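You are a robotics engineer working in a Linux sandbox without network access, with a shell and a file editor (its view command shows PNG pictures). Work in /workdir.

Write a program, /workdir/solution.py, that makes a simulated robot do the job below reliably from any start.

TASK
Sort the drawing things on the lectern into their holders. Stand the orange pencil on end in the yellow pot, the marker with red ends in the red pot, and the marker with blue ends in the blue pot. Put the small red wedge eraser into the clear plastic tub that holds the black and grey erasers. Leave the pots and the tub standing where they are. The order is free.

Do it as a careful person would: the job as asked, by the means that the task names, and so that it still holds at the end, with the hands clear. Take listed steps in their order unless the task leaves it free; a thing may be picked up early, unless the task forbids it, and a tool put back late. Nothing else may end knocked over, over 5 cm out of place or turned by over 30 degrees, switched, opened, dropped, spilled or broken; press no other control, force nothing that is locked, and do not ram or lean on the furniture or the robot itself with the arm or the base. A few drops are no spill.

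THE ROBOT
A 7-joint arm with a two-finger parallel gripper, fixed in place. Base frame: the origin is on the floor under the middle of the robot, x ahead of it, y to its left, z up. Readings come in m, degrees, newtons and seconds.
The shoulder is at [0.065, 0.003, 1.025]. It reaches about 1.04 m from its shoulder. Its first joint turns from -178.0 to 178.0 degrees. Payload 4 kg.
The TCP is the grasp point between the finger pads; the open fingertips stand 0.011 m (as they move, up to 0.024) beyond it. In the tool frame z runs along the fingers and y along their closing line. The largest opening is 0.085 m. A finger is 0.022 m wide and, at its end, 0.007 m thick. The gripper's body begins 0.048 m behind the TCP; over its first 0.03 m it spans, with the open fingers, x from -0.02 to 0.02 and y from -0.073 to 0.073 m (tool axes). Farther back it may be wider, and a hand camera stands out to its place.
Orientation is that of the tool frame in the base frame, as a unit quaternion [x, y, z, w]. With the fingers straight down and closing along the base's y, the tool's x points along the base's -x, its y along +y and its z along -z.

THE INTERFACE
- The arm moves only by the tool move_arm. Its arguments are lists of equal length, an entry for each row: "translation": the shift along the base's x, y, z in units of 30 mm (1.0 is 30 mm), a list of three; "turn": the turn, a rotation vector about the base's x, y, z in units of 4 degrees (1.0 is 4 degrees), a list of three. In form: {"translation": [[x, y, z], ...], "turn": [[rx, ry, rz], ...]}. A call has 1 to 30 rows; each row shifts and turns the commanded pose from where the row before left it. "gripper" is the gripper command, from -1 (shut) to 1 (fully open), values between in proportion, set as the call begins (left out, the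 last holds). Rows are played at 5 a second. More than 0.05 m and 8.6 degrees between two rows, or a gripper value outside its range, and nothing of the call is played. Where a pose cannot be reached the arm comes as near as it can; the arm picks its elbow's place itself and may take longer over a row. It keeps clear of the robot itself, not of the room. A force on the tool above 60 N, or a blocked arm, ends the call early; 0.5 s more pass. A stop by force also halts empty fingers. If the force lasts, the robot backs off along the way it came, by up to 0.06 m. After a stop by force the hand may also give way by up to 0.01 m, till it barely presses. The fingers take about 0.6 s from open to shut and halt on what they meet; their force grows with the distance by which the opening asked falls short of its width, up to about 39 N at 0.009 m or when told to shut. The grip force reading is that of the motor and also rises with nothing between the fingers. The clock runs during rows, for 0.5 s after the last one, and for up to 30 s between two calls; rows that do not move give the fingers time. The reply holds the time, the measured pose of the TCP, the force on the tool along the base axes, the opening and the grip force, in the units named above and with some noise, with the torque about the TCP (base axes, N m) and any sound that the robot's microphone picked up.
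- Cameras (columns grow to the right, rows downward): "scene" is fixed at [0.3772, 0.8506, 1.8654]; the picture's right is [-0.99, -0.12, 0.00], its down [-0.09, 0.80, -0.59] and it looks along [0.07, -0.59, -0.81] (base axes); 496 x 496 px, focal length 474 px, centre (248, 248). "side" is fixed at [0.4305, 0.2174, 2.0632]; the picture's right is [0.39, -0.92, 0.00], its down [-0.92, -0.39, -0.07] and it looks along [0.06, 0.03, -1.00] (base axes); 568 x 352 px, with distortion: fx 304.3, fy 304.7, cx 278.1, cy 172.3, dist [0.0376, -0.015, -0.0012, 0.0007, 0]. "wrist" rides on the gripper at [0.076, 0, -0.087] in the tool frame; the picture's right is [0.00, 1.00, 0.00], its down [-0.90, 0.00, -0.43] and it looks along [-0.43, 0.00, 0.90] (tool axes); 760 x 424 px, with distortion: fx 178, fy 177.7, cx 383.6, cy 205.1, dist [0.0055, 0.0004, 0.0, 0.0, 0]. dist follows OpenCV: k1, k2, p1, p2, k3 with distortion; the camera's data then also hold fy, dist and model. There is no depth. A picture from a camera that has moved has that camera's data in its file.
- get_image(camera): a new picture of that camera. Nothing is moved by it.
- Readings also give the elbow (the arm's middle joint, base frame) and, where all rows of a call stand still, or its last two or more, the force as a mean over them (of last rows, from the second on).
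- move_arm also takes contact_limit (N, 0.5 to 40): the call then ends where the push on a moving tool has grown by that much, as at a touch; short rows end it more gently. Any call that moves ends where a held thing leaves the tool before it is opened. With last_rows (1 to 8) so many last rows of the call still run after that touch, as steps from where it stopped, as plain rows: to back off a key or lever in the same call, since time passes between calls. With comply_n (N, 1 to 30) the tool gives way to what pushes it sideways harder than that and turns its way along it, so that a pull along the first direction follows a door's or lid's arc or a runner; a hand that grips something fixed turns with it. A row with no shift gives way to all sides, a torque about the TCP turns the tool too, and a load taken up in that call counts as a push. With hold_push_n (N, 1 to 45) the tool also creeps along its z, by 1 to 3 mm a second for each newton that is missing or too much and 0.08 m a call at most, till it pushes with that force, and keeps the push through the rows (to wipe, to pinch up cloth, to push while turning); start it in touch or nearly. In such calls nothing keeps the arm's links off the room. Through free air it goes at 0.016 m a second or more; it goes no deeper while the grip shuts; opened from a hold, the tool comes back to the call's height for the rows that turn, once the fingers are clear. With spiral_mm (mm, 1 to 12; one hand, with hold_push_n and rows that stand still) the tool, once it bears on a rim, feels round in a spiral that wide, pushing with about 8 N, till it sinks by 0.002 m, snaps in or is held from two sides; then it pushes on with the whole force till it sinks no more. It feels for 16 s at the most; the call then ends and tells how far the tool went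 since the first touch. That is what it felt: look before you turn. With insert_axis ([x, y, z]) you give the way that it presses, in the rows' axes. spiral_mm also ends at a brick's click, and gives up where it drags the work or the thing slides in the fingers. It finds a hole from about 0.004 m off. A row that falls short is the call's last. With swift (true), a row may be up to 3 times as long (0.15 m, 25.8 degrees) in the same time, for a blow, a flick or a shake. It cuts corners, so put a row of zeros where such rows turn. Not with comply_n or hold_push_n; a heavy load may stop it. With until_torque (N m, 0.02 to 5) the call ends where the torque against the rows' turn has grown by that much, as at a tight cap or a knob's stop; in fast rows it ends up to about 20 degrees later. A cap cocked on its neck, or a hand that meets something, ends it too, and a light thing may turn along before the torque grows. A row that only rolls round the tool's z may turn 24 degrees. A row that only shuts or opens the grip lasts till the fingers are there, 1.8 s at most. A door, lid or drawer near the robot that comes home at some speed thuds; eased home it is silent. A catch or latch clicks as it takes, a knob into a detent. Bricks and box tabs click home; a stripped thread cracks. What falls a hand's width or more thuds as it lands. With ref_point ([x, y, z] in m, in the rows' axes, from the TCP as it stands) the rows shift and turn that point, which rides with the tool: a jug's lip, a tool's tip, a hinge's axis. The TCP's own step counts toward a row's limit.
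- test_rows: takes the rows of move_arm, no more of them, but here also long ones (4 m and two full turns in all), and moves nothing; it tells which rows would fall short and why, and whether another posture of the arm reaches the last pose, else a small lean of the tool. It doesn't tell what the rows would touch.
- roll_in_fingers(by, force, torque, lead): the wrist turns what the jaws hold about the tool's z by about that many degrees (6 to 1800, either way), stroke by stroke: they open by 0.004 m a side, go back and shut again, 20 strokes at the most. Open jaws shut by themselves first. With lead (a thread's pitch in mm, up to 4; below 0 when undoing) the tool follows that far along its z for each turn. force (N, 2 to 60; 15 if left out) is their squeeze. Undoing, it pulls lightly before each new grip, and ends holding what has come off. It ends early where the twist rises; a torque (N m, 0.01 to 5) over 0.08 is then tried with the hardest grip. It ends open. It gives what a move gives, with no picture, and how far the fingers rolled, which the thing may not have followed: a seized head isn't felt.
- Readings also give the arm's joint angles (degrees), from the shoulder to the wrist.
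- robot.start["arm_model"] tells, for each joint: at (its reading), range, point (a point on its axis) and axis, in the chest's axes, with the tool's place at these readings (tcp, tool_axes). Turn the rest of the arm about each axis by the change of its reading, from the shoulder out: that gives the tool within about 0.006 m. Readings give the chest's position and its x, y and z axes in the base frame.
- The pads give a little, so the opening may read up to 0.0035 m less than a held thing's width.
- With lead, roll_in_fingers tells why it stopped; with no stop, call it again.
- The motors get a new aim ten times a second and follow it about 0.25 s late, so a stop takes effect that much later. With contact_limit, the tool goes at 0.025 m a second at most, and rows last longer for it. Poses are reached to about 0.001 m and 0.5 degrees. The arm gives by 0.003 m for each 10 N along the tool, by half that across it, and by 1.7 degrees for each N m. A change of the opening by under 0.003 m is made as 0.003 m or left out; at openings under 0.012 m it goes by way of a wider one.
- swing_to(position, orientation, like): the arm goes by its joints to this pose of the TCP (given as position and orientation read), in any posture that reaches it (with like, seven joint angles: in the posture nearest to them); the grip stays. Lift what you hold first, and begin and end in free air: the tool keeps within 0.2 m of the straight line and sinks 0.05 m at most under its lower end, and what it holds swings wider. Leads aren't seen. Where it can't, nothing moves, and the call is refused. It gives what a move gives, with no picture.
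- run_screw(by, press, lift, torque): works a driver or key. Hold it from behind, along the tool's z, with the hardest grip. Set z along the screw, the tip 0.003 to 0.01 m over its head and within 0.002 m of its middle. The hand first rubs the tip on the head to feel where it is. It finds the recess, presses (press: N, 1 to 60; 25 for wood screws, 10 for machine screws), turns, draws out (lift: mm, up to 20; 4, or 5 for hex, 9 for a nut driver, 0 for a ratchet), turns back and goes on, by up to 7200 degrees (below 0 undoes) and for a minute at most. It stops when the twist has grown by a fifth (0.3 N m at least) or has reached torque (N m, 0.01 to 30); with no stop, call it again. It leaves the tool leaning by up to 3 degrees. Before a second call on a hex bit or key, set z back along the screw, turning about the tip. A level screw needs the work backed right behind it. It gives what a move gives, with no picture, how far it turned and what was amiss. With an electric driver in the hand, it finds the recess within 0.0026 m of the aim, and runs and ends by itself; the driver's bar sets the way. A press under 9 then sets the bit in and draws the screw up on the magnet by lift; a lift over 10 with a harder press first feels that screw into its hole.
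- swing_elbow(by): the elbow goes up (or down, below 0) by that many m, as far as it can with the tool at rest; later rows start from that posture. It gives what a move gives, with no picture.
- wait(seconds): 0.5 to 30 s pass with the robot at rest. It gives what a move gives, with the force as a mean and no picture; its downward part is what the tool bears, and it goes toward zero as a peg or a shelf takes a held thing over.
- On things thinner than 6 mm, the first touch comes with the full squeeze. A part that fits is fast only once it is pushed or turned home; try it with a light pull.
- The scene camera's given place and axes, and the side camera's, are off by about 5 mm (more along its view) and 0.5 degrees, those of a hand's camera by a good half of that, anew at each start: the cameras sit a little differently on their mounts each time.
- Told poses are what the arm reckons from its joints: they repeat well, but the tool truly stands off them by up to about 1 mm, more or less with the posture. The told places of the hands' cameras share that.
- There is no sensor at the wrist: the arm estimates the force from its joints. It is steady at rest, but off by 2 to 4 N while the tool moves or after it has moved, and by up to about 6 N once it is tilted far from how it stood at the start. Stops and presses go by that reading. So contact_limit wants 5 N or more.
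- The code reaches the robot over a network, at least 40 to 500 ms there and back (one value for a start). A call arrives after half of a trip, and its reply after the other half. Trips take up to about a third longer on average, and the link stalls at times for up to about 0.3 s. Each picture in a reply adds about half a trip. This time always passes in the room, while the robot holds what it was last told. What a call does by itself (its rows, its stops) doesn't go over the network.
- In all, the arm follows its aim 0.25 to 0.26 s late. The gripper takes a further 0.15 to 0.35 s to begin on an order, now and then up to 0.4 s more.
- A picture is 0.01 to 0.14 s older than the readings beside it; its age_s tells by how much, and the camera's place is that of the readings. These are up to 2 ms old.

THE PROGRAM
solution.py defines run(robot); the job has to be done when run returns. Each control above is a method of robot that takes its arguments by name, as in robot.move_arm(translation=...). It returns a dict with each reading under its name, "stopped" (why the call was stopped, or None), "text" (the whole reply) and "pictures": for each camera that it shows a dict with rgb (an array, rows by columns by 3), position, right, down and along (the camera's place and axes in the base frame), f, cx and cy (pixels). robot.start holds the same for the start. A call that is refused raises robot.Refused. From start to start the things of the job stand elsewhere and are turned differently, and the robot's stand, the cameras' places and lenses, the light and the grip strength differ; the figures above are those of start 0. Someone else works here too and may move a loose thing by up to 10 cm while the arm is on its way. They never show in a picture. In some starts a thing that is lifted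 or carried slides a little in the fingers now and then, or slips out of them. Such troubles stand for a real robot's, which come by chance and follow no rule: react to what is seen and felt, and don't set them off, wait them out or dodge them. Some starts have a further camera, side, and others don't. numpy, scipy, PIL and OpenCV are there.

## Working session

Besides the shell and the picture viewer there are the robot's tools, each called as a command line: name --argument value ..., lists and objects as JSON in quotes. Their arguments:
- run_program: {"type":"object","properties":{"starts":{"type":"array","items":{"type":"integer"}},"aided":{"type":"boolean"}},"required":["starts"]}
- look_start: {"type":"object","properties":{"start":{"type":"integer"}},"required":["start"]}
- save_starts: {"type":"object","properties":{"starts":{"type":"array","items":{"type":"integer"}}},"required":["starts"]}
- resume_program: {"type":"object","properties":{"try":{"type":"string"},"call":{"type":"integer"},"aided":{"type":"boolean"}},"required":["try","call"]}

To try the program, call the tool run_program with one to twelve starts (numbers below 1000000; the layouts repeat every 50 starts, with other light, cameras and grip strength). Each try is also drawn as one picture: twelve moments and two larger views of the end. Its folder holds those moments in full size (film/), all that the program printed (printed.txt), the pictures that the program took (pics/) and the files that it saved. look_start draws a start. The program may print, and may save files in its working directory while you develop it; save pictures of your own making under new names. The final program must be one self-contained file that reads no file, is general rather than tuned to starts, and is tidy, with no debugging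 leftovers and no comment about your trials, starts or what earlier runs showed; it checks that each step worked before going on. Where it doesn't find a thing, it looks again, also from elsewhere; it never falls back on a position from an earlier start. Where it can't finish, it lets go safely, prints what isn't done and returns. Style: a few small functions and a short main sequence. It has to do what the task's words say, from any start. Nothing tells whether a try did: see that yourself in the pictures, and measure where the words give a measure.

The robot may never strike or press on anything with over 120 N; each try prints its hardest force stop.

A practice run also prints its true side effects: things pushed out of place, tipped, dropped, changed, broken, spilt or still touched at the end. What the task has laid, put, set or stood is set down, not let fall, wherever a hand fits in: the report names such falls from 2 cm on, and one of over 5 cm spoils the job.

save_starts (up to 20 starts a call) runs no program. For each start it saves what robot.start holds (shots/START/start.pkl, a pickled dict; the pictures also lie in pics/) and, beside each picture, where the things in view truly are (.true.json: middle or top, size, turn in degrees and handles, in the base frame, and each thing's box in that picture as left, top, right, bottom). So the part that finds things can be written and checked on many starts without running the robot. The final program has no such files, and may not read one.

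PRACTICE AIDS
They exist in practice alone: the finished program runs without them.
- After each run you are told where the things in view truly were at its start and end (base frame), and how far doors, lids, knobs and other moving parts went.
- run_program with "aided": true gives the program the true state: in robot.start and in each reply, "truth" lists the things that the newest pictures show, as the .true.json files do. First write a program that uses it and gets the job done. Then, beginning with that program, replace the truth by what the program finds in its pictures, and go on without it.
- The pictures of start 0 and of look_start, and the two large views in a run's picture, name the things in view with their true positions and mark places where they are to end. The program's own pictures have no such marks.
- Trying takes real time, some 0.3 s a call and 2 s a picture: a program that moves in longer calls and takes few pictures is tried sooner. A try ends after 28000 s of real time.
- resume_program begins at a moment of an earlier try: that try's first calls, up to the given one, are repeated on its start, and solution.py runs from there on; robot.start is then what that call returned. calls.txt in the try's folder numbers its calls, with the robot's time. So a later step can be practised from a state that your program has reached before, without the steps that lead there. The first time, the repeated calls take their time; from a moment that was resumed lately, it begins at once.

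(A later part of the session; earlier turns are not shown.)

View /workdir/dev/t.png

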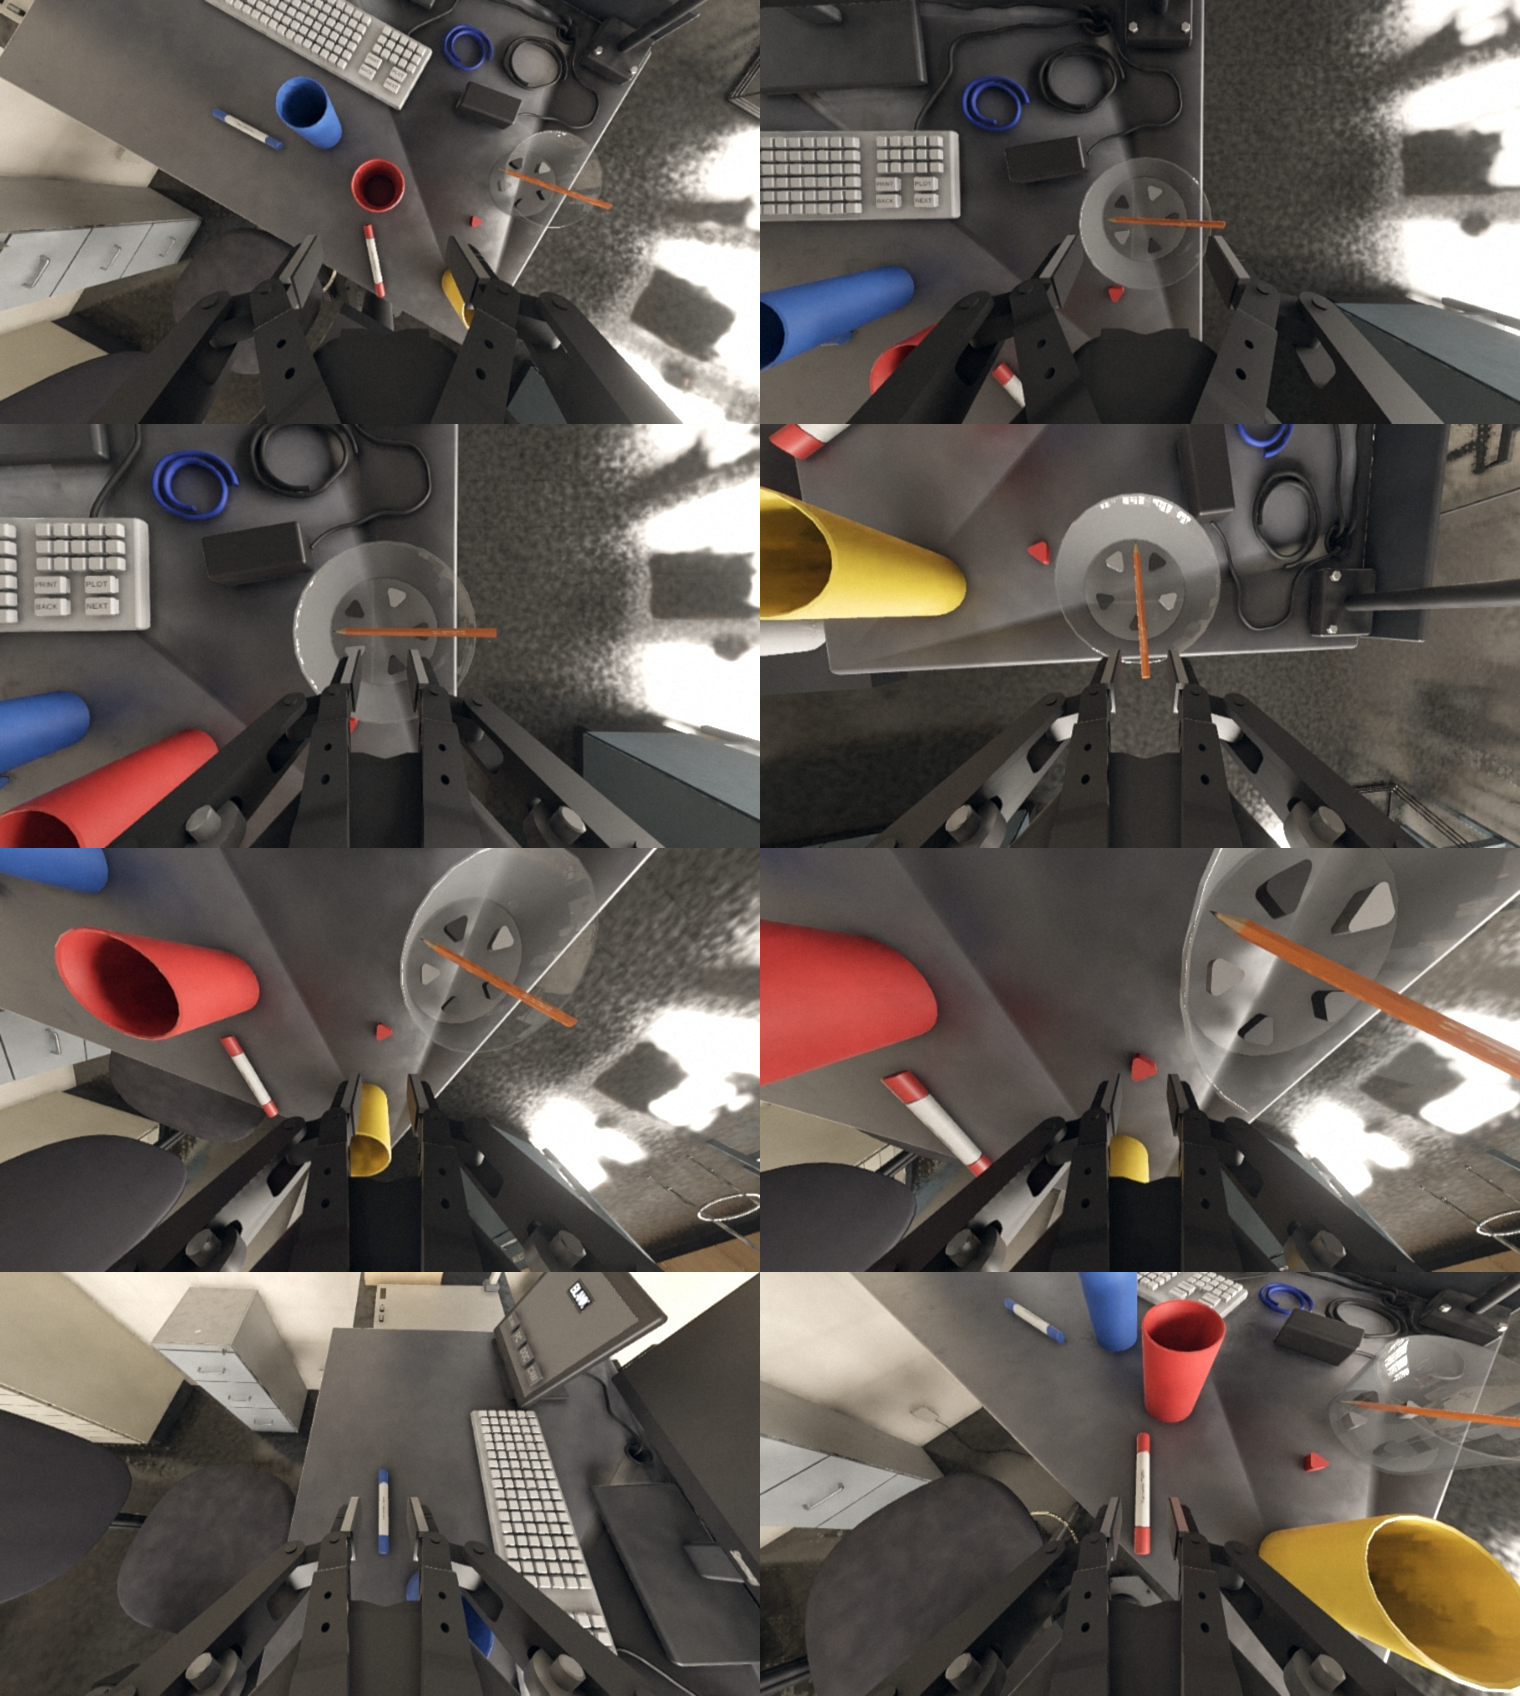

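View /workdir/dev/t2.png

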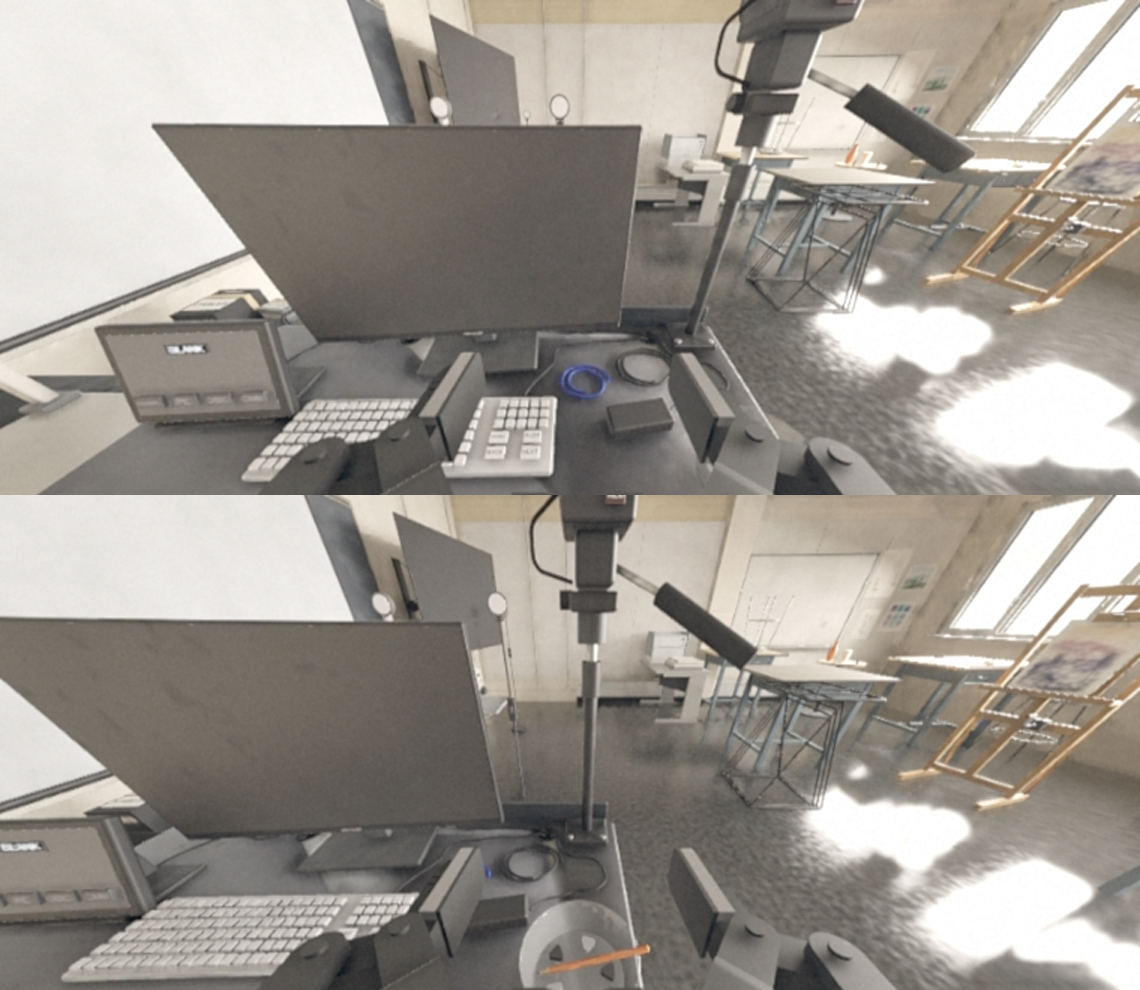

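```bash
cd /workdir; cat > dev/t1.py <<'E'
import pickle,cv2,numpy as np
from scipy.spatial.transform import Rotation as Rot
L=pickle.load(open('/workdir/runs/004_start0/log.pkl','rb'))
D={t:r['pictures'][c] for t,c,r,st in L if c}
def ray(p,u,v):
    d=p['along']+p['right']*(u-p['cx'])/p['f']+p['down']*(v-p['cy'])/p['f']; return p['position'],d/np.linalg.norm(d)
def tri(a,b):
    A=np.zeros((3,3));B=np.zeros(3)
    for o,d in (ray(D['fw0'],a[0]/1.5,a[1]/1.5),ray(D['fw1'],b[0]/1.5,(b[1]-495)/1.5)):
        M=np.eye(3)-np.outer(d,d);A+=M;B+=M@o
    return np.linalg.solve(A,B).round(3)
for n,a,b in [('handle end',(962,160),(747,658)),('handle mid',(858,97),(663,593)),('mon tr',(640,127),(465,622)),('mon br',(620,327),(500,820)),('panel tr',(275,320),(115,818)),('panel br',(295,418),(150,917))]: print(n,tri(a,b))
st=pickle.load(open('shots/0/start.pkl','rb')); M=st['arm_model']; chest=np.array(st['chest position'])
def fk(q):
    R=np.eye(3);t=np.zeros(3);ax=[];pt=[]
    for a,p,d in zip(np.array(M['axis']),np.array(M['point']),np.radians(np.array(q)-M['at'])):
        ax.append(R@a);pt.append(R@p+t+chest)
        r=Rot.from_rotvec(a/np.linalg.norm(a)*d).as_matrix(); t=t+R@(p-r@p);R=R@r
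    return R@M['tcp']+t+chest,R@np.array(M['tool_axes']).T,np.array(ax),np.array(pt)
p,R,ax,pt=fk([0]*7);print(p.round(4),R.round(3),ax.round(3),pt.round(4),sep='\n')
def track(q,p1,R1,W=np.ones(7)):
    p0,R0,_,_=fk(q); rv=Rot.from_matrix(R1@R0.T).as_rotvec();q=np.array(q,float)
    for s in np.linspace(0,1,60):
        pt_=p0+s*(p1-p0);Rt=Rot.from_rotvec(s*rv).as_matrix()@R0
        for _ in range(2):
            p,R,ax,pt=fk(q);J=np.vstack([np.cross(ax,p-pt).T,ax.T])
            e=np.r_[pt_-p,Rot.from_matrix(Rt@R.T).as_rotvec()]
            q+=np.degrees(W*(np.linalg.pinv(J*W)@e))
    return q
q=None
for t,c,r,s in L:
    if c: continue
    if t=='go':
        print(track(q,np.array(r[0]),r[1]).round(0),s['joint angles'],(fk(s['joint angles'])[0]-s['position']).round(4))
    q=s['joint angles']
E
python3 dev/t1.py
```

```text
handle end [ 0.887 -0.155  1.345]
handle mid [ 0.969 -0.064  1.409]
mon tr [0.99  0.208 1.377]
mon br [0.959 0.208 1.033]
panel tr [0.856 0.776 1.127]
panel br [0.792 0.796 0.957]
[5.9800e-02 1.4000e-03 2.0696e+00]
[[-1. -0. -0.]
 [ 0. -1.  0.]
 [-0.  0.  1.]]
[[ 0.  0.  1.]
 [-0.  1.  0.]
 [-0. -0. -1.]
 [ 0.  1. -0.]
 [-0. -0. -1.]
 [ 0.  1. -0.]
 [ 0. -0. -1.]]
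[[ 5.9900e-02 -1.0000e-04  8.9650e-01]
 [ 5.9900e-02 -5.4000e-03  1.0249e+00]
 [ 5.9800e-02 -1.1900e-02  1.2353e+00]
 [ 5.9800e-02 -5.4000e-03  1.4456e+00]
 [ 5.9900e-02  1.0000e-03  1.6541e+00]
 [ 5.9800e-02  1.1000e-03  1.7601e+00]
 [ 5.9800e-02  1.4000e-03  1.9276e+00]]
[  56.   11.    5.   95.   89.   50. -102.] [55.0, 10.4, 4.2, 94.8, 88.4, 49.4, -101.2] [-0.0001 -0.0005 -0.0005]
[  39.  -10.   23.  115.  111.   18. -111.] [40.6, -10.1, 23.8, 115.1, 109.9, 18.7, -109.9] [-0.0001 -0.     -0.0004]
[ 66.  32.  -3.  63.  83.  48. -88.] [66.1, 32.5, -2.9, 62.1, 82.2, 49.0, -87.3] [ 0.0004 -0.0005 -0.0002]
[ 16.  21. -26.  60.  13.  76.  -9.] [14.7, 20.3, -27.4, 61.1, 12.6, 75.3, -8.8] [ 0.     -0.0005  0.0005]
[ -3.  29. -16.  61.  12.  66. -11.] [-2.6, 29.2, -14.6, 60.1, 11.6, 67.3, -10.9] [-0.0004  0.0003  0.0002]
[ -4.  27. -14.  75.  12.  54. -13.] [-4.9, 26.8, -16.2, 75.5, 13.1, 54.1, -13.5] [ 0.0001 -0.0002  0.0005]
[-24.  51. -43.  32.  12.  95.  88.] [-23.6, 50.7, -42.0, 32.7, 11.1, 94.9, 88.6] [-0.0001 -0.0009  0.0004]
[ -1.  35. -24.  50.  14.  97.  13.] [-1.9, 34.9, -25.3, 50.9, 14.1, 96.4, 12.2] [-0.0002  0.0001 -0.0001]
[ -4.  36. -25.  67.  15.  79.  10.] [-3.5, 36.6, -24.6, 66.7, 14.3, 79.9, 10.7] [0.     0.0003 0.0004]
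[ -3.  27. -25.  55.  15.  90.  12.] [-3.4, 27.1, -26.8, 55.5, 15.5, 90.1, 11.6] [-0.0002 -0.0003 -0.0001]
[ 14.  45. -52.  51.   3.  63.  46.] [14.3, 44.4, -51.3, 50.7, 2.6, 63.0, 46.2] [-0.0003 -0.0002 -0.0002]
[ 10.  33. -55.  72.  -1.  50.  41.] [10.4, 33.0, -54.5, 72.2, -1.8, 50.4, 41.4] [-0.0005 -0.0002  0.0001]
[-45. -20. -37. 115. -54.  58.  69.] [-33.2, -17.5, -30.5, 115.9, -49.8, 53.2, 65.4] [-0.0005  0.0005 -0.0004]
[-28. -15. -32. 136. -66.  36.  86.] [-27.1, -14.7, -31.8, 136.0, -66.3, 35.0, 85.4] [-0.0003  0.0001 -0.    ]
[-16.  18. -66.  73.  24.  75. -17.] [-103.0, -21.3, -101.1, 72.2, -32.4, 80.4, 25.8] [-0.0001 -0.0001 -0.0001]
```

```bash
cd /workdir; cat > dev/t2.py <<'E'
import pickle,cv2,numpy as np
L=pickle.load(open('/workdir/runs/004_start0/log.pkl','rb'))
D={t:r['pictures'][c] for t,c,r,st in L if c}
def proj(p,X):
    X=X-p['position'];z=X@p['along'];x=X@p['right']/z;y=X@p['down']/z
    k=p.get('dist',np.zeros(5));r2=x*x+y*y;g=1+k[0]*r2+k[1]*r2*r2
    return p['cx']+p['f']*x*g,p['cy']+p.get('fy',p['f'])*y*g
def rect(p,c,ex,ey,half,n=400,step=0.01):
    a=np.linspace(-half,half,n);A,B=np.meshgrid(a,a)
    u,v=proj(p,np.array(c)+A[...,None]*np.array(ex)+B[...,None]*np.array(ey))
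    im=cv2.remap(p['rgb'],(u-.5).astype('f4'),(v-.5).astype('f4'),cv2.INTER_CUBIC)
    for k in np.arange(-20,21)*step:
        x=int((k+half)/2/half*n)
        for l in np.arange(-20,21)*step: cv2.circle(im,(x,int((l+half)/2/half*n)),2 if k==0 and l==0 else 0,(0,255,0),-1)
    return im
X,Y=[1,0,0],[0,-1,0]
c,s=np.cos(np.radians(42)),np.sin(np.radians(42))
t=np.radians(25)
ims=[rect(D['tub1'],[.71,.045,1.014],X,Y,.1),rect(D['tub1'],[.71,.045,.949],X,Y,.1),rect(D['tub1'],[.71,.031,.987],[0,np.cos(t),-np.sin(t)],X,.1),rect(D['er0'],[.595,.088,.956],X,Y,.025,step=.005),
 rect(D['m0'],[.424,.228,.9525],[c,s,0],[s,-c,0],.1),rect(D['m1'],[.523,.579,.9525],[0,1,0],X,.1),rect(D['survey'],[.55,.29,1.045],X,Y,.05),rect(D['m0'],[.55,.29,.995],[s,-c,0],[0,0,-1],.07)]
cv2.imwrite('dev/t.png',np.vstack([np.hstack(ims[:4]),np.hstack(ims[4:])])[...,::-1])
E
python3 dev/t2.py
```

```text
(no output)
```

View /workdir/dev/t.png

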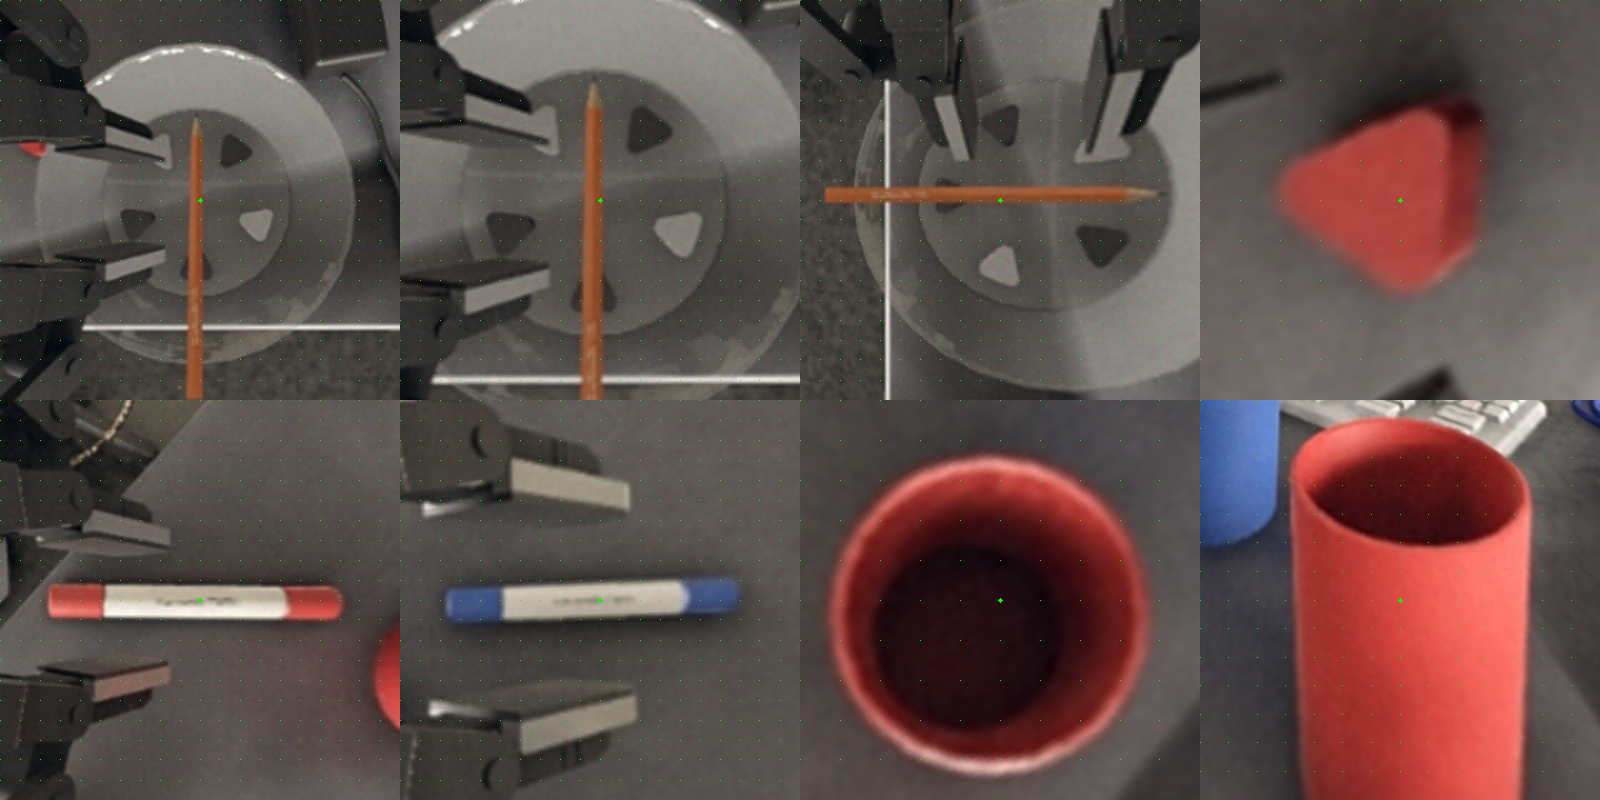

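```bash
cd /workdir; cat > dev/t3.py <<'E'
import pickle,cv2,numpy as np,json,glob
def proj(p,X):
    X=X-p['position'];z=X@p['along'];x=X@p['right']/z;y=X@p['down']/z
    k=p.get('dist',np.zeros(5));r2=x*x+y*y;g=1+k[0]*r2+k[1]*r2*r2
    return p['cx']+p['f']*x*g,p['cy']+p.get('fy',p['f'])*y*g
S={}
for s in range(30):
    d=pickle.load(open(f'shots/{s}/start.pkl','rb'))
    for c,p in d['pictures'].items():
        hsv=cv2.cvtColor(p['rgb'].astype('f4')/255,cv2.COLOR_RGB2HSV)
        for t in json.load(open(f'shots/{s}/pics/000_{c}.true.json'))['things']:
            if 'box' not in t or 'size' not in t or t['name'] in('plastic tub','power adapter') or (t['name']=='wedge eraser' and t['centre'][2]>.952): continue
            l,tp,r,b=t['box']; h=hsv[max(tp,0):b,max(l,0):r].reshape(-1,3); h=h[(h[:,1]>.35)&(h[:,1]*h[:,2]>.08)]
            if len(h)<8: continue
            hh=(h[:,0]+60)%360-60; m=np.median(hh); k=abs(hh-m)<30
            if not k.any(): continue
            col='b' if m>150 else 'y' if m>32 else 'o' if m>12 else 'r'
            S.setdefault((t['name'],col,c),[]).append([m,*np.percentile(hh[k],[3,97]),np.median(h[k,1]),np.median(h[k,2])])
for k in sorted(S):
    a=np.array(S[k]); print(k,len(a),'hue med',a[:,0].min().round(),a[:,0].max().round(),'p3',np.percentile(a[:,1],[0,50]).round(),'p97',np.percentile(a[:,2],[50,100]).round(),'sat',np.percentile(a[:,3],[0,50]).round(2),'val',np.percentile(a[:,4],[0,50,100]).round(2))
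E
python3 dev/t3.py
```

```text
('brush pot', 'b', 'scene') 30 hue med 219.0 223.0 p3 [214. 217.] p97 [225. 228.] sat [0.55 0.62] val [0.23 0.49 0.75]
('brush pot', 'b', 'side') 30 hue med 219.0 225.0 p3 [214. 217.] p97 [225. 229.] sat [0.57 0.66] val [0.17 0.29 0.52]
('brush pot', 'b', 'wrist') 29 hue med 217.0 223.0 p3 [208. 218.] p97 [224. 227.] sat [0.43 0.58] val [0.4  0.62 0.92]
('brush pot', 'r', 'scene') 30 hue med -1.0 3.0 p3 [-16.  -9.] p97 [ 5. 11.] sat [0.62 0.69] val [0.32 0.58 0.76]
('brush pot', 'r', 'side') 30 hue med -4.0 2.0 p3 [-19. -12.] p97 [4. 9.] sat [0.58 0.65] val [0.2  0.31 0.53]
('brush pot', 'r', 'wrist') 30 hue med -2.0 5.0 p3 [-16.  -8.] p97 [ 4. 10.] sat [0.61 0.68] val [0.38 0.61 0.98]
('brush pot', 'y', 'scene') 30 hue med 35.0 50.0 p3 [25. 32.] p97 [50. 60.] sat [0.6 0.7] val [0.38 0.56 0.98]
('brush pot', 'y', 'side') 30 hue med 36.0 45.0 p3 [29. 32.] p97 [45. 52.] sat [0.61 0.68] val [0.28 0.45 0.63]
('brush pot', 'y', 'wrist') 29 hue med 38.0 46.0 p3 [22. 31.] p97 [51. 60.] sat [0.58 0.68] val [0.39 0.57 0.74]
('drawing pencil', 'o', 'scene') 30 hue med 19.0 29.0 p3 [14. 18.] p97 [25. 37.] sat [0.47 0.56] val [0.44 0.55 0.95]
('drawing pencil', 'o', 'side') 30 hue med 19.0 25.0 p3 [17. 20.] p97 [26. 28.] sat [0.42 0.49] val [0.47 0.55 0.65]
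('drawing pencil', 'o', 'wrist') 26 hue med 20.0 26.0 p3 [16. 20.] p97 [25. 33.] sat [0.38 0.52] val [0.44 0.6  0.91]
('sketch marker', 'b', 'scene') 30 hue med 221.0 226.0 p3 [218. 221.] p97 [226. 241.] sat [0.41 0.47] val [0.33 0.51 0.73]
('sketch marker', 'b', 'side') 30 hue med 221.0 227.0 p3 [219. 221.] p97 [226. 233.] sat [0.41 0.46] val [0.38 0.49 0.67]
('sketch marker', 'b', 'wrist') 30 hue med 220.0 226.0 p3 [218. 221.] p97 [226. 229.] sat [0.39 0.45] val [0.43 0.56 0.84]
('sketch marker', 'r', 'scene') 30 hue med 0.0 8.0 p3 [-8.  0.] p97 [ 9. 26.] sat [0.49 0.58] val [0.41 0.55 0.86]
('sketch marker', 'r', 'side') 30 hue med 1.0 6.0 p3 [-2.  2.] p97 [ 7. 16.] sat [0.45 0.53] val [0.37 0.55 0.68]
('sketch marker', 'r', 'wrist') 30 hue med -3.0 9.0 p3 [-10.   2.] p97 [ 7. 17.] sat [0.48 0.57] val [0.5  0.62 0.95]
('wedge eraser', 'r', 'scene') 30 hue med -1.0 8.0 p3 [-8.  1.] p97 [ 6. 15.] sat [0.43 0.59] val [0.28 0.63 0.91]
('wedge eraser', 'r', 'side') 30 hue med 1.0 5.0 p3 [-2.  2.] p97 [ 5. 12.] sat [0.49 0.54] val [0.45 0.6  0.71]
('wedge eraser', 'r', 'wrist') 25 hue med -1.0 6.0 p3 [-6.  1.] p97 [ 6. 27.] sat [0.55 0.59] val [0.44 0.58 0.91]
```

```bash
cd /workdir; cat > dev/p0_head.py <<'E'
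"""Sort the drawing things on the lectern into their holders.

Things are found by fitting their shapes to coloured patches in the pictures. Grips and
ways are chosen with a model of the hand and the arm. A stick is gripped aslant near one
end, turned upright and lowered onto its pot's floor. Units: metres and radians.
"""
from collections import namedtuple
from itertools import combinations, product

import cv2
import numpy as np
from numpy.linalg import norm
from scipy.optimize import least_squares
from scipy.spatial.transform import Rotation

UP = np.array([0.0, 0.0, 1.0])
HUES = {"red": (-25, 13), "orange": (13, 31), "yellow": (29, 70), "blue": (200, 245)}

# bands: the stretches along the thing that have its colour, from its middle towards its foot.
Item = namedtuple("Item", "name colour holder length radius bands")
PENCIL = Item("pencil", "orange", "yellow", 0.174, 0.0037, ((-0.087, 0.065),))
ERASER = Item("eraser", "red", "tub", 0.022, 0.0055, ())
RED_MARKER = Item("red marker", "red", "red", 0.144, 0.0075, ((-0.072, -0.045), (0.045, 0.072)))
BLUE_MARKER = RED_MARKER._replace(name="blue marker", colour="blue", holder="blue")
ITEMS = (PENCIL, ERASER, RED_MARKER, BLUE_MARKER)

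Holder = namedtuple("Holder", "foot_radius rim_radius height floor")
POT = Holder(0.038, 0.039, 0.100, 0.006)
TUB = Holder(0.066, 0.080, 0.069, 0.004)
HOLDERS = {"yellow": POT, "red": POT, "blue": POT, "tub": TUB}

E
cat > dev/p1_see.py <<'E'

# ---------------------------------------------------------------- shapes

def unit(v):
    return v / np.maximum(norm(v, axis=-1, keepdims=True), 1e-9)


def heading(angle):
    return np.stack([np.cos(angle), np.sin(angle), np.zeros_like(angle)], axis=-1)


def circle(centre, radius, count=24):
    return centre + radius * heading(np.arange(count) * 2 * np.pi / count)


def pot_shape(foot):
    """A shape is a list of convex parts, each given by points on it."""
    return [np.vstack([circle(foot, POT.foot_radius), circle(foot + POT.height * UP, POT.rim_radius)])]


def item_shape(item, lie):
    """The coloured parts of a thing. A lie is its middle followed by its direction."""
    middle, along = lie[:3], unit(lie[3:])
    across = unit(np.cross(along, UP + [1e-3, 2e-3, 0]))
    frame = np.array([across, np.cross(across, along), along])
    if item is ERASER:
        corners = circle(np.zeros(3), 0.0105, 3)[:, [0, 2, 1]] @ frame
        top = np.vstack([circle(middle + corner, 0.003, 8) for corner in corners])
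        return [np.vstack([top - item.radius * UP, top + item.radius * UP])]
    ring = middle + circle(np.zeros(3), item.radius, 16) @ frame
    return [np.vstack([ring + a * along, ring + b * along]) for a, b in item.bands]


def ends(item, lie):
    """The top end and the foot of a thing."""
    return lie[:3] + np.outer([-0.5, 0.5], item.length * unit(lie[3:]))


def hand_shape(opening):
    """Fingers, linkages and palm in the tool frame, as far as they hide the wrist camera's view."""
    inner = opening / 2 + 0.004
    boxes = [((-0.015, 0.015), (-0.04, 0.04), (-0.07, -0.046))]
    for side in (-1, 1):
        boxes.append(((-0.012, 0.012), (side * inner, side * (inner + 0.011)), (-0.02, 0.024)))
        boxes.append(((-0.02, 0.02), (side * inner, side * (inner + 0.04)), (-0.07, -0.018)))
    return [np.array(list(product(*box))) for box in boxes]


# ---------------------------------------------------------------- pictures

Patch = namedtuple("Patch", "middle outline edge")


class Shot:
    """One picture with its camera. `free` marks the pixels that the hand doesn't hide."""

    def __init__(self, picture, hand=()):
        self.origin = np.array(picture["position"])
        self.axes = np.array([picture[key] for key in ("right", "down", "along")])
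        self.focal = np.array([picture["f"], picture.get("fy", picture["f"])])
        self.centre = np.array([picture["cx"], picture["cy"]]) - 0.5
        self.k1, self.k2 = picture.get("dist", (0, 0))[:2]
        self.rgb = cv2.GaussianBlur(np.float32(picture["rgb"]) / 255, (0, 0), 0.6)
        hue, saturation, value = cv2.split(cv2.cvtColor(self.rgb, cv2.COLOR_RGB2HSV))
        self.hue, chroma = (hue + 60) % 360 - 60, saturation * value
        self.vivid = (saturation > 0.3) & (chroma > 0.04) & (chroma > 0.45 * cv2.dilate(chroma, np.ones((5, 5))))
        self.free = ~self.cover(hand)

    def bulge(self, flat):
        square = np.minimum((flat ** 2).sum(-1, keepdims=True), 9)
        return 1 + self.k1 * square + self.k2 * square ** 2

    def pixels(self, points):
        local = (points - self.origin) @ self.axes.T
        flat = local[..., :2] / np.maximum(local[..., 2:], 0.01)
        return flat * self.bulge(flat) * self.focal + self.centre

    def ray(self, pixel):
        flat = (pixel - self.centre) / self.focal
        return unit(np.append(flat / self.bulge(flat), 1) @ self.axes)

    def at_height(self, pixel, z):
        ray = self.ray(pixel)
        return self.origin + ray * (z - self.origin[2]) / min(ray[2], -1e-3)

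    def hulls(self, shape):
        spots = [self.pixels(part) for part in shape]
        return [s[cv2.convexHull(np.float32(s), returnPoints=False)[:, 0]] for s in spots]

    def fill(self, outlines):
        mask = np.zeros(self.hue.shape, np.uint8)
        for outline in outlines:
            cv2.fillPoly(mask, [np.int32(np.round(outline))], 1)
        return mask > 0

    def cover(self, shape, grow=0):
        mask = np.uint8(self.fill(self.hulls(shape)))
        return cv2.dilate(mask, np.ones((2 * grow + 1,) * 2)) > 0

    def patches(self, colour, free):
        """The largest patches of a colour. `edge` leaves out where a patch may go on unseen."""
        low, high = HUES[colour]
        mask = np.uint8(self.vivid & free & (self.hue > low) & (self.hue < high))
        inner = cv2.erode(np.uint8(free), np.ones((5, 5)), borderValue=0) > 0
        outlines = [o[:, 0] for o in cv2.findContours(mask, cv2.RETR_EXTERNAL, cv2.CHAIN_APPROX_NONE)[0]]
        outlines.sort(key=cv2.contourArea, reverse=True)
        found = [Patch(o.mean(0), o, o[inner[o[:, 1], o[:, 0]]]) for o in outlines[:12]]
        return [patch for patch in found if len(patch.edge) >= 8]


def outside(points, hull):
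    """How far each point lies outside a convex outline (below 0: inside)."""
    normals = unit(np.roll(hull, -1, 0) - hull) @ [[0, -1], [1, 0]]
    return (points @ normals.T - (hull * normals).sum(1)).max(1)


def fit(shape, guess, views, ties):
    """Fit shape(x) to the patches of views [(shot, free, patches)], keeping ties(x) small.

    Returns x and the worst overlap, from 0 to 1, of the shape with a view's patches.
    """
    edges = [np.vstack([patch.edge for patch in patches]) for _, _, patches in views]
    edges = [edge[::1 + len(edge) // 400] for edge in edges]

    def misfit(y, tolerance):
        x, swell, parts = y[:-1], y[-1], shape(y[:-1])
        terms = [np.ravel(ties(x)), [swell / 0.3]]
        for (shot, _, _), edge in zip(views, edges):
            gap = np.min([outside(edge, hull) for hull in shot.hulls(parts)], axis=0) + 0.45 + swell
            terms.append(np.sign(gap) * tolerance * np.sqrt(np.log1p((gap / tolerance) ** 2) * 100 / len(gap)))
        return np.concatenate(terms)

    y = np.append(guess, 0.0)
    for tolerance in (8.0, 1.0):
        y = least_squares(misfit, y, args=(tolerance,), x_scale="jac", max_nfev=25, ftol=1e-4).x
    overlaps = []
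    for shot, free, patches in views:
        drawn, seen = shot.cover(shape(y[:-1])), shot.fill([patch.outline for patch in patches])
        whole = sum(cv2.contourArea(np.float32(hull)) for hull in shot.hulls(shape(y[:-1])))
        overlaps.append((drawn & seen).sum() / max((drawn & free | seen).sum(), whole / 2))
    return y[:-1], min(overlaps)


def best(fits, least):
    """The x of the fit with the best overlap, or None if none has `least`."""
    x, overlap = max(fits, key=lambda f: f[1], default=(None, 0))
    return x if overlap >= least else None


# ---------------------------------------------------------------- finding things

def in_reach(point):
    return norm(point[:2]) < 1.1


def find_table(shots):
    """The height of the top, from how large the pots look."""
    heights = []
    for shot, colour in product(shots, ("yellow", "red", "blue")):
        for patch in shot.patches(colour, shot.free)[:2]:
            distance = 0.095 * shot.focal[0] / np.sqrt(cv2.contourArea(patch.outline) + 1)
            guess = shot.origin + distance * shot.ray(patch.middle) - POT.height / 2 * UP
            if distance < 2:
                foot, overlap = fit(pot_shape, guess, [(shot, shot.free, [patch])], lambda x: [])
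                if overlap > 0.85 and in_reach(foot):
                    heights.append(foot[2])
    return np.median(heights) if len(heights) >= 2 else None


def find_pot(shot, colour, table):
    fits = []
    for patch in shot.patches(colour, shot.free)[:3]:
        guess = shot.at_height(patch.middle, table + POT.height / 2) - POT.height / 2 * UP
        if in_reach(guess) and len(patch.edge) > 50:
            fits.append(fit(pot_shape, guess, [(shot, shot.free, [patch])], lambda x: (x[2] - table) / 1e-4))
    return best(fits, 0.78)


def fit_flat(item, guess, view):
    def ties(lie):
        return np.array([lie[2] - guess[2], lie[5] / 10, norm(lie[3:]) - 1]) / 1e-4
    return fit(lambda lie: item_shape(item, lie), guess, [view], ties)


def find_marker(item, shot, free, table):
    """Two caps, the right way apart, with a pale barrel between them."""
    fits = []
    for caps in combinations(shot.patches(item.colour, free), 2):
        a, b = (shot.at_height(cap.middle, table + item.radius) for cap in caps)
        if abs(norm(b - a) - 0.115) < 0.025 and in_reach(a):
            u, v = np.int32(np.round(np.linspace(caps[0].middle, caps[1].middle, 21))).T
            if np.median(shot.rgb[v, u].min(1)[6:15]) > 0.8 * shot.rgb[v, u].max(1)[[0, -1]].mean():
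                fits.append(fit_flat(item, np.append((a + b) / 2, unit(b - a)), (shot, free, caps)))
    return best(fits, 0.6)


def find_eraser(shot, free, table):
    fits = []
    for patch in shot.patches(ERASER.colour, free):
        spots = np.array([shot.at_height(pixel, table + ERASER.radius) for pixel in patch.outline[::2]])
        if 0.012 < np.ptp(spots, axis=0).max() < 0.05 and in_reach(spots[0]):
            guesses = [np.append(spots.mean(0), heading(angle)) for angle in np.radians([0, 40, 80])]
            fits += [fit_flat(ERASER, guess, (shot, free, [patch])) for guess in guesses]
    return best(fits, 0.68)


def meet(shots, pixels):
    """The point nearest to the rays through these pixels."""
    normal = [np.eye(3) - np.outer(*[shot.ray(pixel)] * 2) for shot, pixel in zip(shots, pixels)]
    return np.linalg.lstsq(sum(normal), sum(n @ shot.origin for n, shot in zip(normal, shots)), rcond=None)[0]


def tips(patch):
    along = np.linalg.svd(patch.outline - patch.middle, full_matrices=False)[2][0]
    reach = patch.outline @ along
    return np.array([patch.outline[reach < reach.min() + 1.5].mean(0), patch.outline[reach > reach.max() - 1.5].mean(0)])


def find_pencil(shots, frees, table):
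    """The pencil may lean, so it takes two pictures. Its point is taken to be the lower end."""
    fits = []
    for pair in product(*(shot.patches(PENCIL.colour, free) for shot, free in zip(shots, frees))):
        for order in (1, -1):
            spots = [meet(shots, pixels) for pixels in zip(tips(pair[0]), tips(pair[1])[::order])]
            low, high = sorted(spots, key=lambda spot: spot[2])
            if 0.1 < norm(low - high) < 0.19 and abs(low[2] - table) < 0.06 and in_reach(low):
                guess = np.append((low + high) / 2 + 0.011 * unit(low - high), unit(low - high))
                views = [(shot, free, [patch]) for shot, free, patch in zip(shots, frees, pair)]
                fits.append(fit(lambda lie: item_shape(PENCIL, lie), guess, views,
                                lambda lie: (norm(lie[3:]) - 1) / 1e-3))
    return best(fits, 0.5)


def find_tub(shot, near, table, span):
    """The tub has no colour: look for the edges of its rim and floor, as two rings one above the other."""
    step = 0.001
    offsets = np.arange(-span - 0.085, span + 0.085 + step / 2, step)
    grid = near + np.stack([*np.meshgrid(offsets, offsets), np.zeros((len(offsets),) * 2)], axis=-1)
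    x, y = np.meshgrid(*[np.arange(-85, 86) * step] * 2)
    score = 0
    for radius, height in ((TUB.rim_radius, TUB.height), (TUB.foot_radius, TUB.floor)):
        where = np.float32(shot.pixels(grid * [1, 1, 0] + (table + height) * UP))
        grey = cv2.GaussianBlur(cv2.remap(np.log(shot.rgb.mean(2) + 0.05), where, None, cv2.INTER_LINEAR), (0, 0), 1)
        valid = cv2.erode(cv2.remap(np.float32(shot.free), where, None, cv2.INTER_NEAREST), np.ones((7, 7)))
        slope = cv2.Scharr(grey, -1, 1, 0) / 32 + 1j * cv2.Scharr(grey, -1, 0, 1) / 32
        edges = np.complex64(valid * slope ** 2 / (abs(slope) ** 2 + 0.012 ** 2))
        ring = np.exp(-((np.hypot(x, y) - radius) / 0.0015) ** 2)
        ring = np.complex64(ring * np.exp(2j * np.arctan2(y, x)) / ring.sum())
        score += sum(cv2.matchTemplate(part(edges), part(ring), cv2.TM_CCORR) for part in (np.real, np.imag)) / 2
    _, peak, _, (column, row) = cv2.minMaxLoc(score)
    return grid[row + 85, column + 85] * [1, 1, 0] + table * UP, peak
E
cat dev/p0_head.py dev/p1_see.py > dev/sol.py
cat > dev/tsee.py <<'E'
import pickle,json,glob,time,sys,numpy as np
sys.path.insert(0,'dev')
from sol import *
def truth(s):
    th={}
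    for f in glob.glob(f'shots/{s}/pics/*.true.json'):
        for t in json.load(open(f))['things']:
            if 'size' in t: th[(t['name'],tuple(t['centre']))]=t
    return list(th.values())
def err(T,name,x,dz=0):
    if x is None: return '   -  '
    e=min((np.array(t['centre'])-x[:3]-[0,0,dz] for t in T if t['name']==name and (name!='wedge eraser' or t['centre'][2]<.952)),key=norm)
    return f'{norm(e)*1000:5.0f} '
for s in range(30):
    d=pickle.load(open(f'shots/{s}/start.pkl','rb'));T=truth(s);t0=time.time()
    p,R=np.array(d['position']),Rotation.from_quat(d['orientation']).as_matrix()
    shots={c:Shot(d['pictures'][c],[p+b@R.T for b in hand_shape(d['opening'])] if c=='wrist' else ()) for c in('scene','side','wrist')}
    z=find_table(shots.values());out=f'{s:2d} z{(z-.945)*1000:4.0f} '
    fr={}
    tub=[np.array(t['centre']) for t in T if t['name']=='plastic tub'][0]
    for c,sh in shots.items():
        out+='|'
        pots=[find_pot(sh,k,z) for k in('yellow','red','blue')]
        for x in pots: out+=err(T,'brush pot',x,.05)[2:]
        free=sh.free&~sh.cover([q for x in pots if x is not None for q in pot_shape(x)],2); fr[c]=free
        for it in(BLUE_MARKER,RED_MARKER):
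            m=find_marker(it,sh,free,z); out+=err(T,'sketch marker',m)[2:]
        if m is not None: free=free&~sh.cover(item_shape(RED_MARKER,m),2)
        out+=err(T,'wedge eraser',find_eraser(sh,free,z))[2:]
        x,pk=find_tub(sh,tub+[.03,-.04,0],z,.15); out+='T'+err(T,'plastic tub',x,.034)[2:]+f'{pk:.2f}'
    for a,b in combinations(shots,2):
        out+=err(T,'drawing pencil',find_pencil([shots[a],shots[b]],[fr[a],fr[b]],z))[1:]
    print(out,f'{time.time()-t0:.1f}s')
E
OMP_NUM_THREADS=1 python3 dev/tsee.py
```

```text
 0 z   8 |  9   9   9   9   9  -  T  8 0.34| 14  12  11  10  13  16 T 15 0.59|  8  10  -   -   10   9 T 10 0.48  58    3    7  1.0s
 1 z   3 | 12  12  11  11  11  12 T 18 0.37|  6   6   5   6   6   6 T  6 0.62|  4   5   7  -    7  -  T  8 0.47  45   13   11  0.9s
 2 z   8 |  9   9  13  -   11  10 T 10 0.76| 13  13  13  14  12  13 T 13 0.65| 14  -   -   -   12  -  T162 0.11  45   -    -   0.9s
 3 z   1 |  4   2   4  -    6   3 T  2 0.60|  2   2   2   5   3   3 T  4 0.69| -    9   9   8   5  -  T151 0.10   3   -    -   1.0s
 4 z   6 | 11  12  12  -   12  -  T 11 0.76|  7   7   9  -    7   7 T  6 0.51| -    6  10  -    6   6 T156 0.12  32   -    -   0.8s
 5 z  22 | 23  24  25  -   25  23 T 23 0.76| 22  22  23  26  22  22 T 22 0.65| -   38  -   -   30  37 T117 0.11   4   -    -   1.0s
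 6 z  11 | 12  13  15  -   13  14 T 12 0.74| 11  11  11  12  11  12 T 12 0.61| 16  -   30  -   16  19 T 25 0.40   3    5    5  1.3s
 7 z   2 |  4   3   5  -    4   5 T  3 0.74|  4   4   4   5   4   4 T  3 0.62| -    3  -   -    3   3 T  5 0.24   8    5    2  1.0s
 8 z   9 | 13  13  14  14  12  -  T 11 0.34| 11  10  11  -   12  11 T 10 0.61| 11  19  28  -   16  -  T 14 0.39  23   10    2  0.9s
 9 z   7 | 10  11  13  20  13  10 T 10 0.70| 10  10  11  12  10  10 T  9 0.41|  8   8   8  10   8   9 T 11 0.26  14    6    5  1.3s
10 z   3 |  8  10  15  15  13  12 T  7 0.77|  6   5   5   5   6   5 T  8 0.65|  4   3   5   5   3   3 T  6 0.20   7   -    -   0.9s
11 z -13 | 25  21  18  -   23  19 T 27 0.28| 18  16  14  13  15  15 T 17 0.38| -   23  -   -   21  23 T131 0.10  -    -    -   1.5s
12 z   6 |  7   6   6  -    9   8 T  7 0.28|  6   6   7   9   7   7 T  6 0.55|  7   8  -   -    8  11 T  8 0.48   5    2    3  1.0s
13 z   4 |  5   4   5   4   4   6 T  6 0.27|  5   4   5  -    5   7 T  8 0.54|  5  -   11  -    7  -  T  9 0.40   6    3    6  1.0s
14 z  -1 | -   11   9   6  -   -  T104 0.22|  2   3   3   1   2   1 T  3 0.62| -    3   5  -    5   5 T  5 0.58   7    7    7  1.7s
15 z   7 | 10  10  11  -    9  10 T 12 0.74|  9   8   7   8   9   8 T 10 0.37| -   11  10  -   10  -  T 13 0.48   9   10    5  0.8s
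16 z   6 |  9   8   7  -    8   8 T  8 0.73| 11   9   9  11  11  11 T 10 0.51|  8   6   8  -    7  -  T147 0.11  32   -    -   0.7s
17 z   5 | -    5   5  -    7   7 T  7 0.74| 10   9   7  -   10  10 T 11 0.44|  5   5   6  -    6   6 T208 0.09   9   -    -   0.9s
18 z   5 | 22  24  32  32  28  28 T 20 0.69|  8   7   7  -    8   8 T 10 0.57|  6   6   7   6   6   6 T  7 0.17   7   -    -   0.9s
19 z   6 | 17  15  11  12  16  19 T 25 0.37|  6   6   6   7   7   6 T  6 0.58| -    8  10   7   7   8 T  7 0.46  19   13    7  1.4s
20 z   1 |  7   6   5  -    5   7 T 10 0.75|  8   7   6  -    8  10 T  9 0.44|  3   2   5   8   3   5 T  5 0.32  13   -     9  1.0s
21 z  -5 | 16  15  14  12  -   16 T 82 0.27|  7   7   6   6   6   8 T  7 0.39|  8   9   7   6   6   7 T  7 0.60  14   14   19  1.2s
22 z   4 |  9   8   7   8   9  10 T 10 0.33|  5   6   7   5   6   6 T  6 0.61|  5   7  10  -    8   7 T  8 0.54  11   17    3  0.9s
23 z   5 | 18  14  12  11  -   16 T 19 0.39|  6   5   5  -   -    7 T  5 0.67|  6  11  -   14   8   9 T156 0.18  40   15   17  1.1s
24 z   9 | 13  13  14  -   13  13 T 13 0.77| 10  10  11  14  12  11 T  9 0.62|  9  11  11  -   10  10 T 15 0.28  12   13   12  1.0s
25 z   8 | 15  14  11  10  -   -  T162 0.27| 13  12  12  13  12  13 T 17 0.46|  9   9  -   -   10  14 T 10 0.21  46   -    -   1.1s
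26 z   2 |  3   2   5  -    5   4 T  3 0.60|  3   3   2   3   3   4 T  4 0.62|  2   4   3   6   4   4 T  4 0.55   8    3    4  1.0s
27 z   9 | 12  12  -   -   13  12 T 10 0.80|  9   9   9  11  10   9 T 10 0.55| 10  15  19  -   14  12 T 13 0.52  21   10    2  1.1s
28 z  13 | 16  17  18  -   17  15 T 16 0.76| 19  17  15  15  17  19 T 20 0.65| 14  21  27  -   18  16 T 22 0.47  12   11   13  1.2s
29 z   2 |  9   6   3  -    5   7 T  9 0.54|  4   5   4   4   4   4 T  4 0.54|  3   6   8   8   5   5 T 10 0.47  12    9   21  0.9s
```

```bash
cd /workdir; cat > dev/t4.py <<'E'
import pickle,json,glob,time,sys,numpy as np
sys.path.insert(0,'dev')
from sol import *
ims=[]
for s,c in [(2,'scene'),(4,'scene'),(4,'side'),(6,'scene'),(7,'scene'),(8,'side'),(12,'scene'),(13,'side'),(16,'side'),(16,'wrist'),(17,'side'),(20,'side'),(23,'side'),(27,'wrist'),(0,'wrist'),(28,'scene')]:
    d=pickle.load(open(f'shots/{s}/start.pkl','rb'))
    sh=Shot(d['pictures'][c])
    T=[t for t in json.load(open(f'shots/{s}/pics/000_{c}.true.json'))['things'] if t['name']=='sketch marker']
    t=max(T,key=lambda t:t['centre'][1]); u,v=np.int32(sh.pixels(np.array(t['centre'])))
    m=np.uint8(sh.vivid&(sh.hue>200)&(sh.hue<245))*255
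    im=np.pad(d['pictures'][c]['rgb'],((50,50),(50,50),(0,0)))[v+5:v+95,u+5:u+95]; m=np.pad(m,50)[v+5:v+95,u+5:u+95]
    ims.append(cv2.resize(np.vstack([im,np.dstack([m]*3)]),None,fx=2.4,fy=2.4,interpolation=0))
cv2.imwrite('dev/t.png',np.vstack([np.hstack(ims[:8]),np.hstack(ims[8:])])[...,::-1])
E
python3 dev/t4.py
```

```text
(no output)
```

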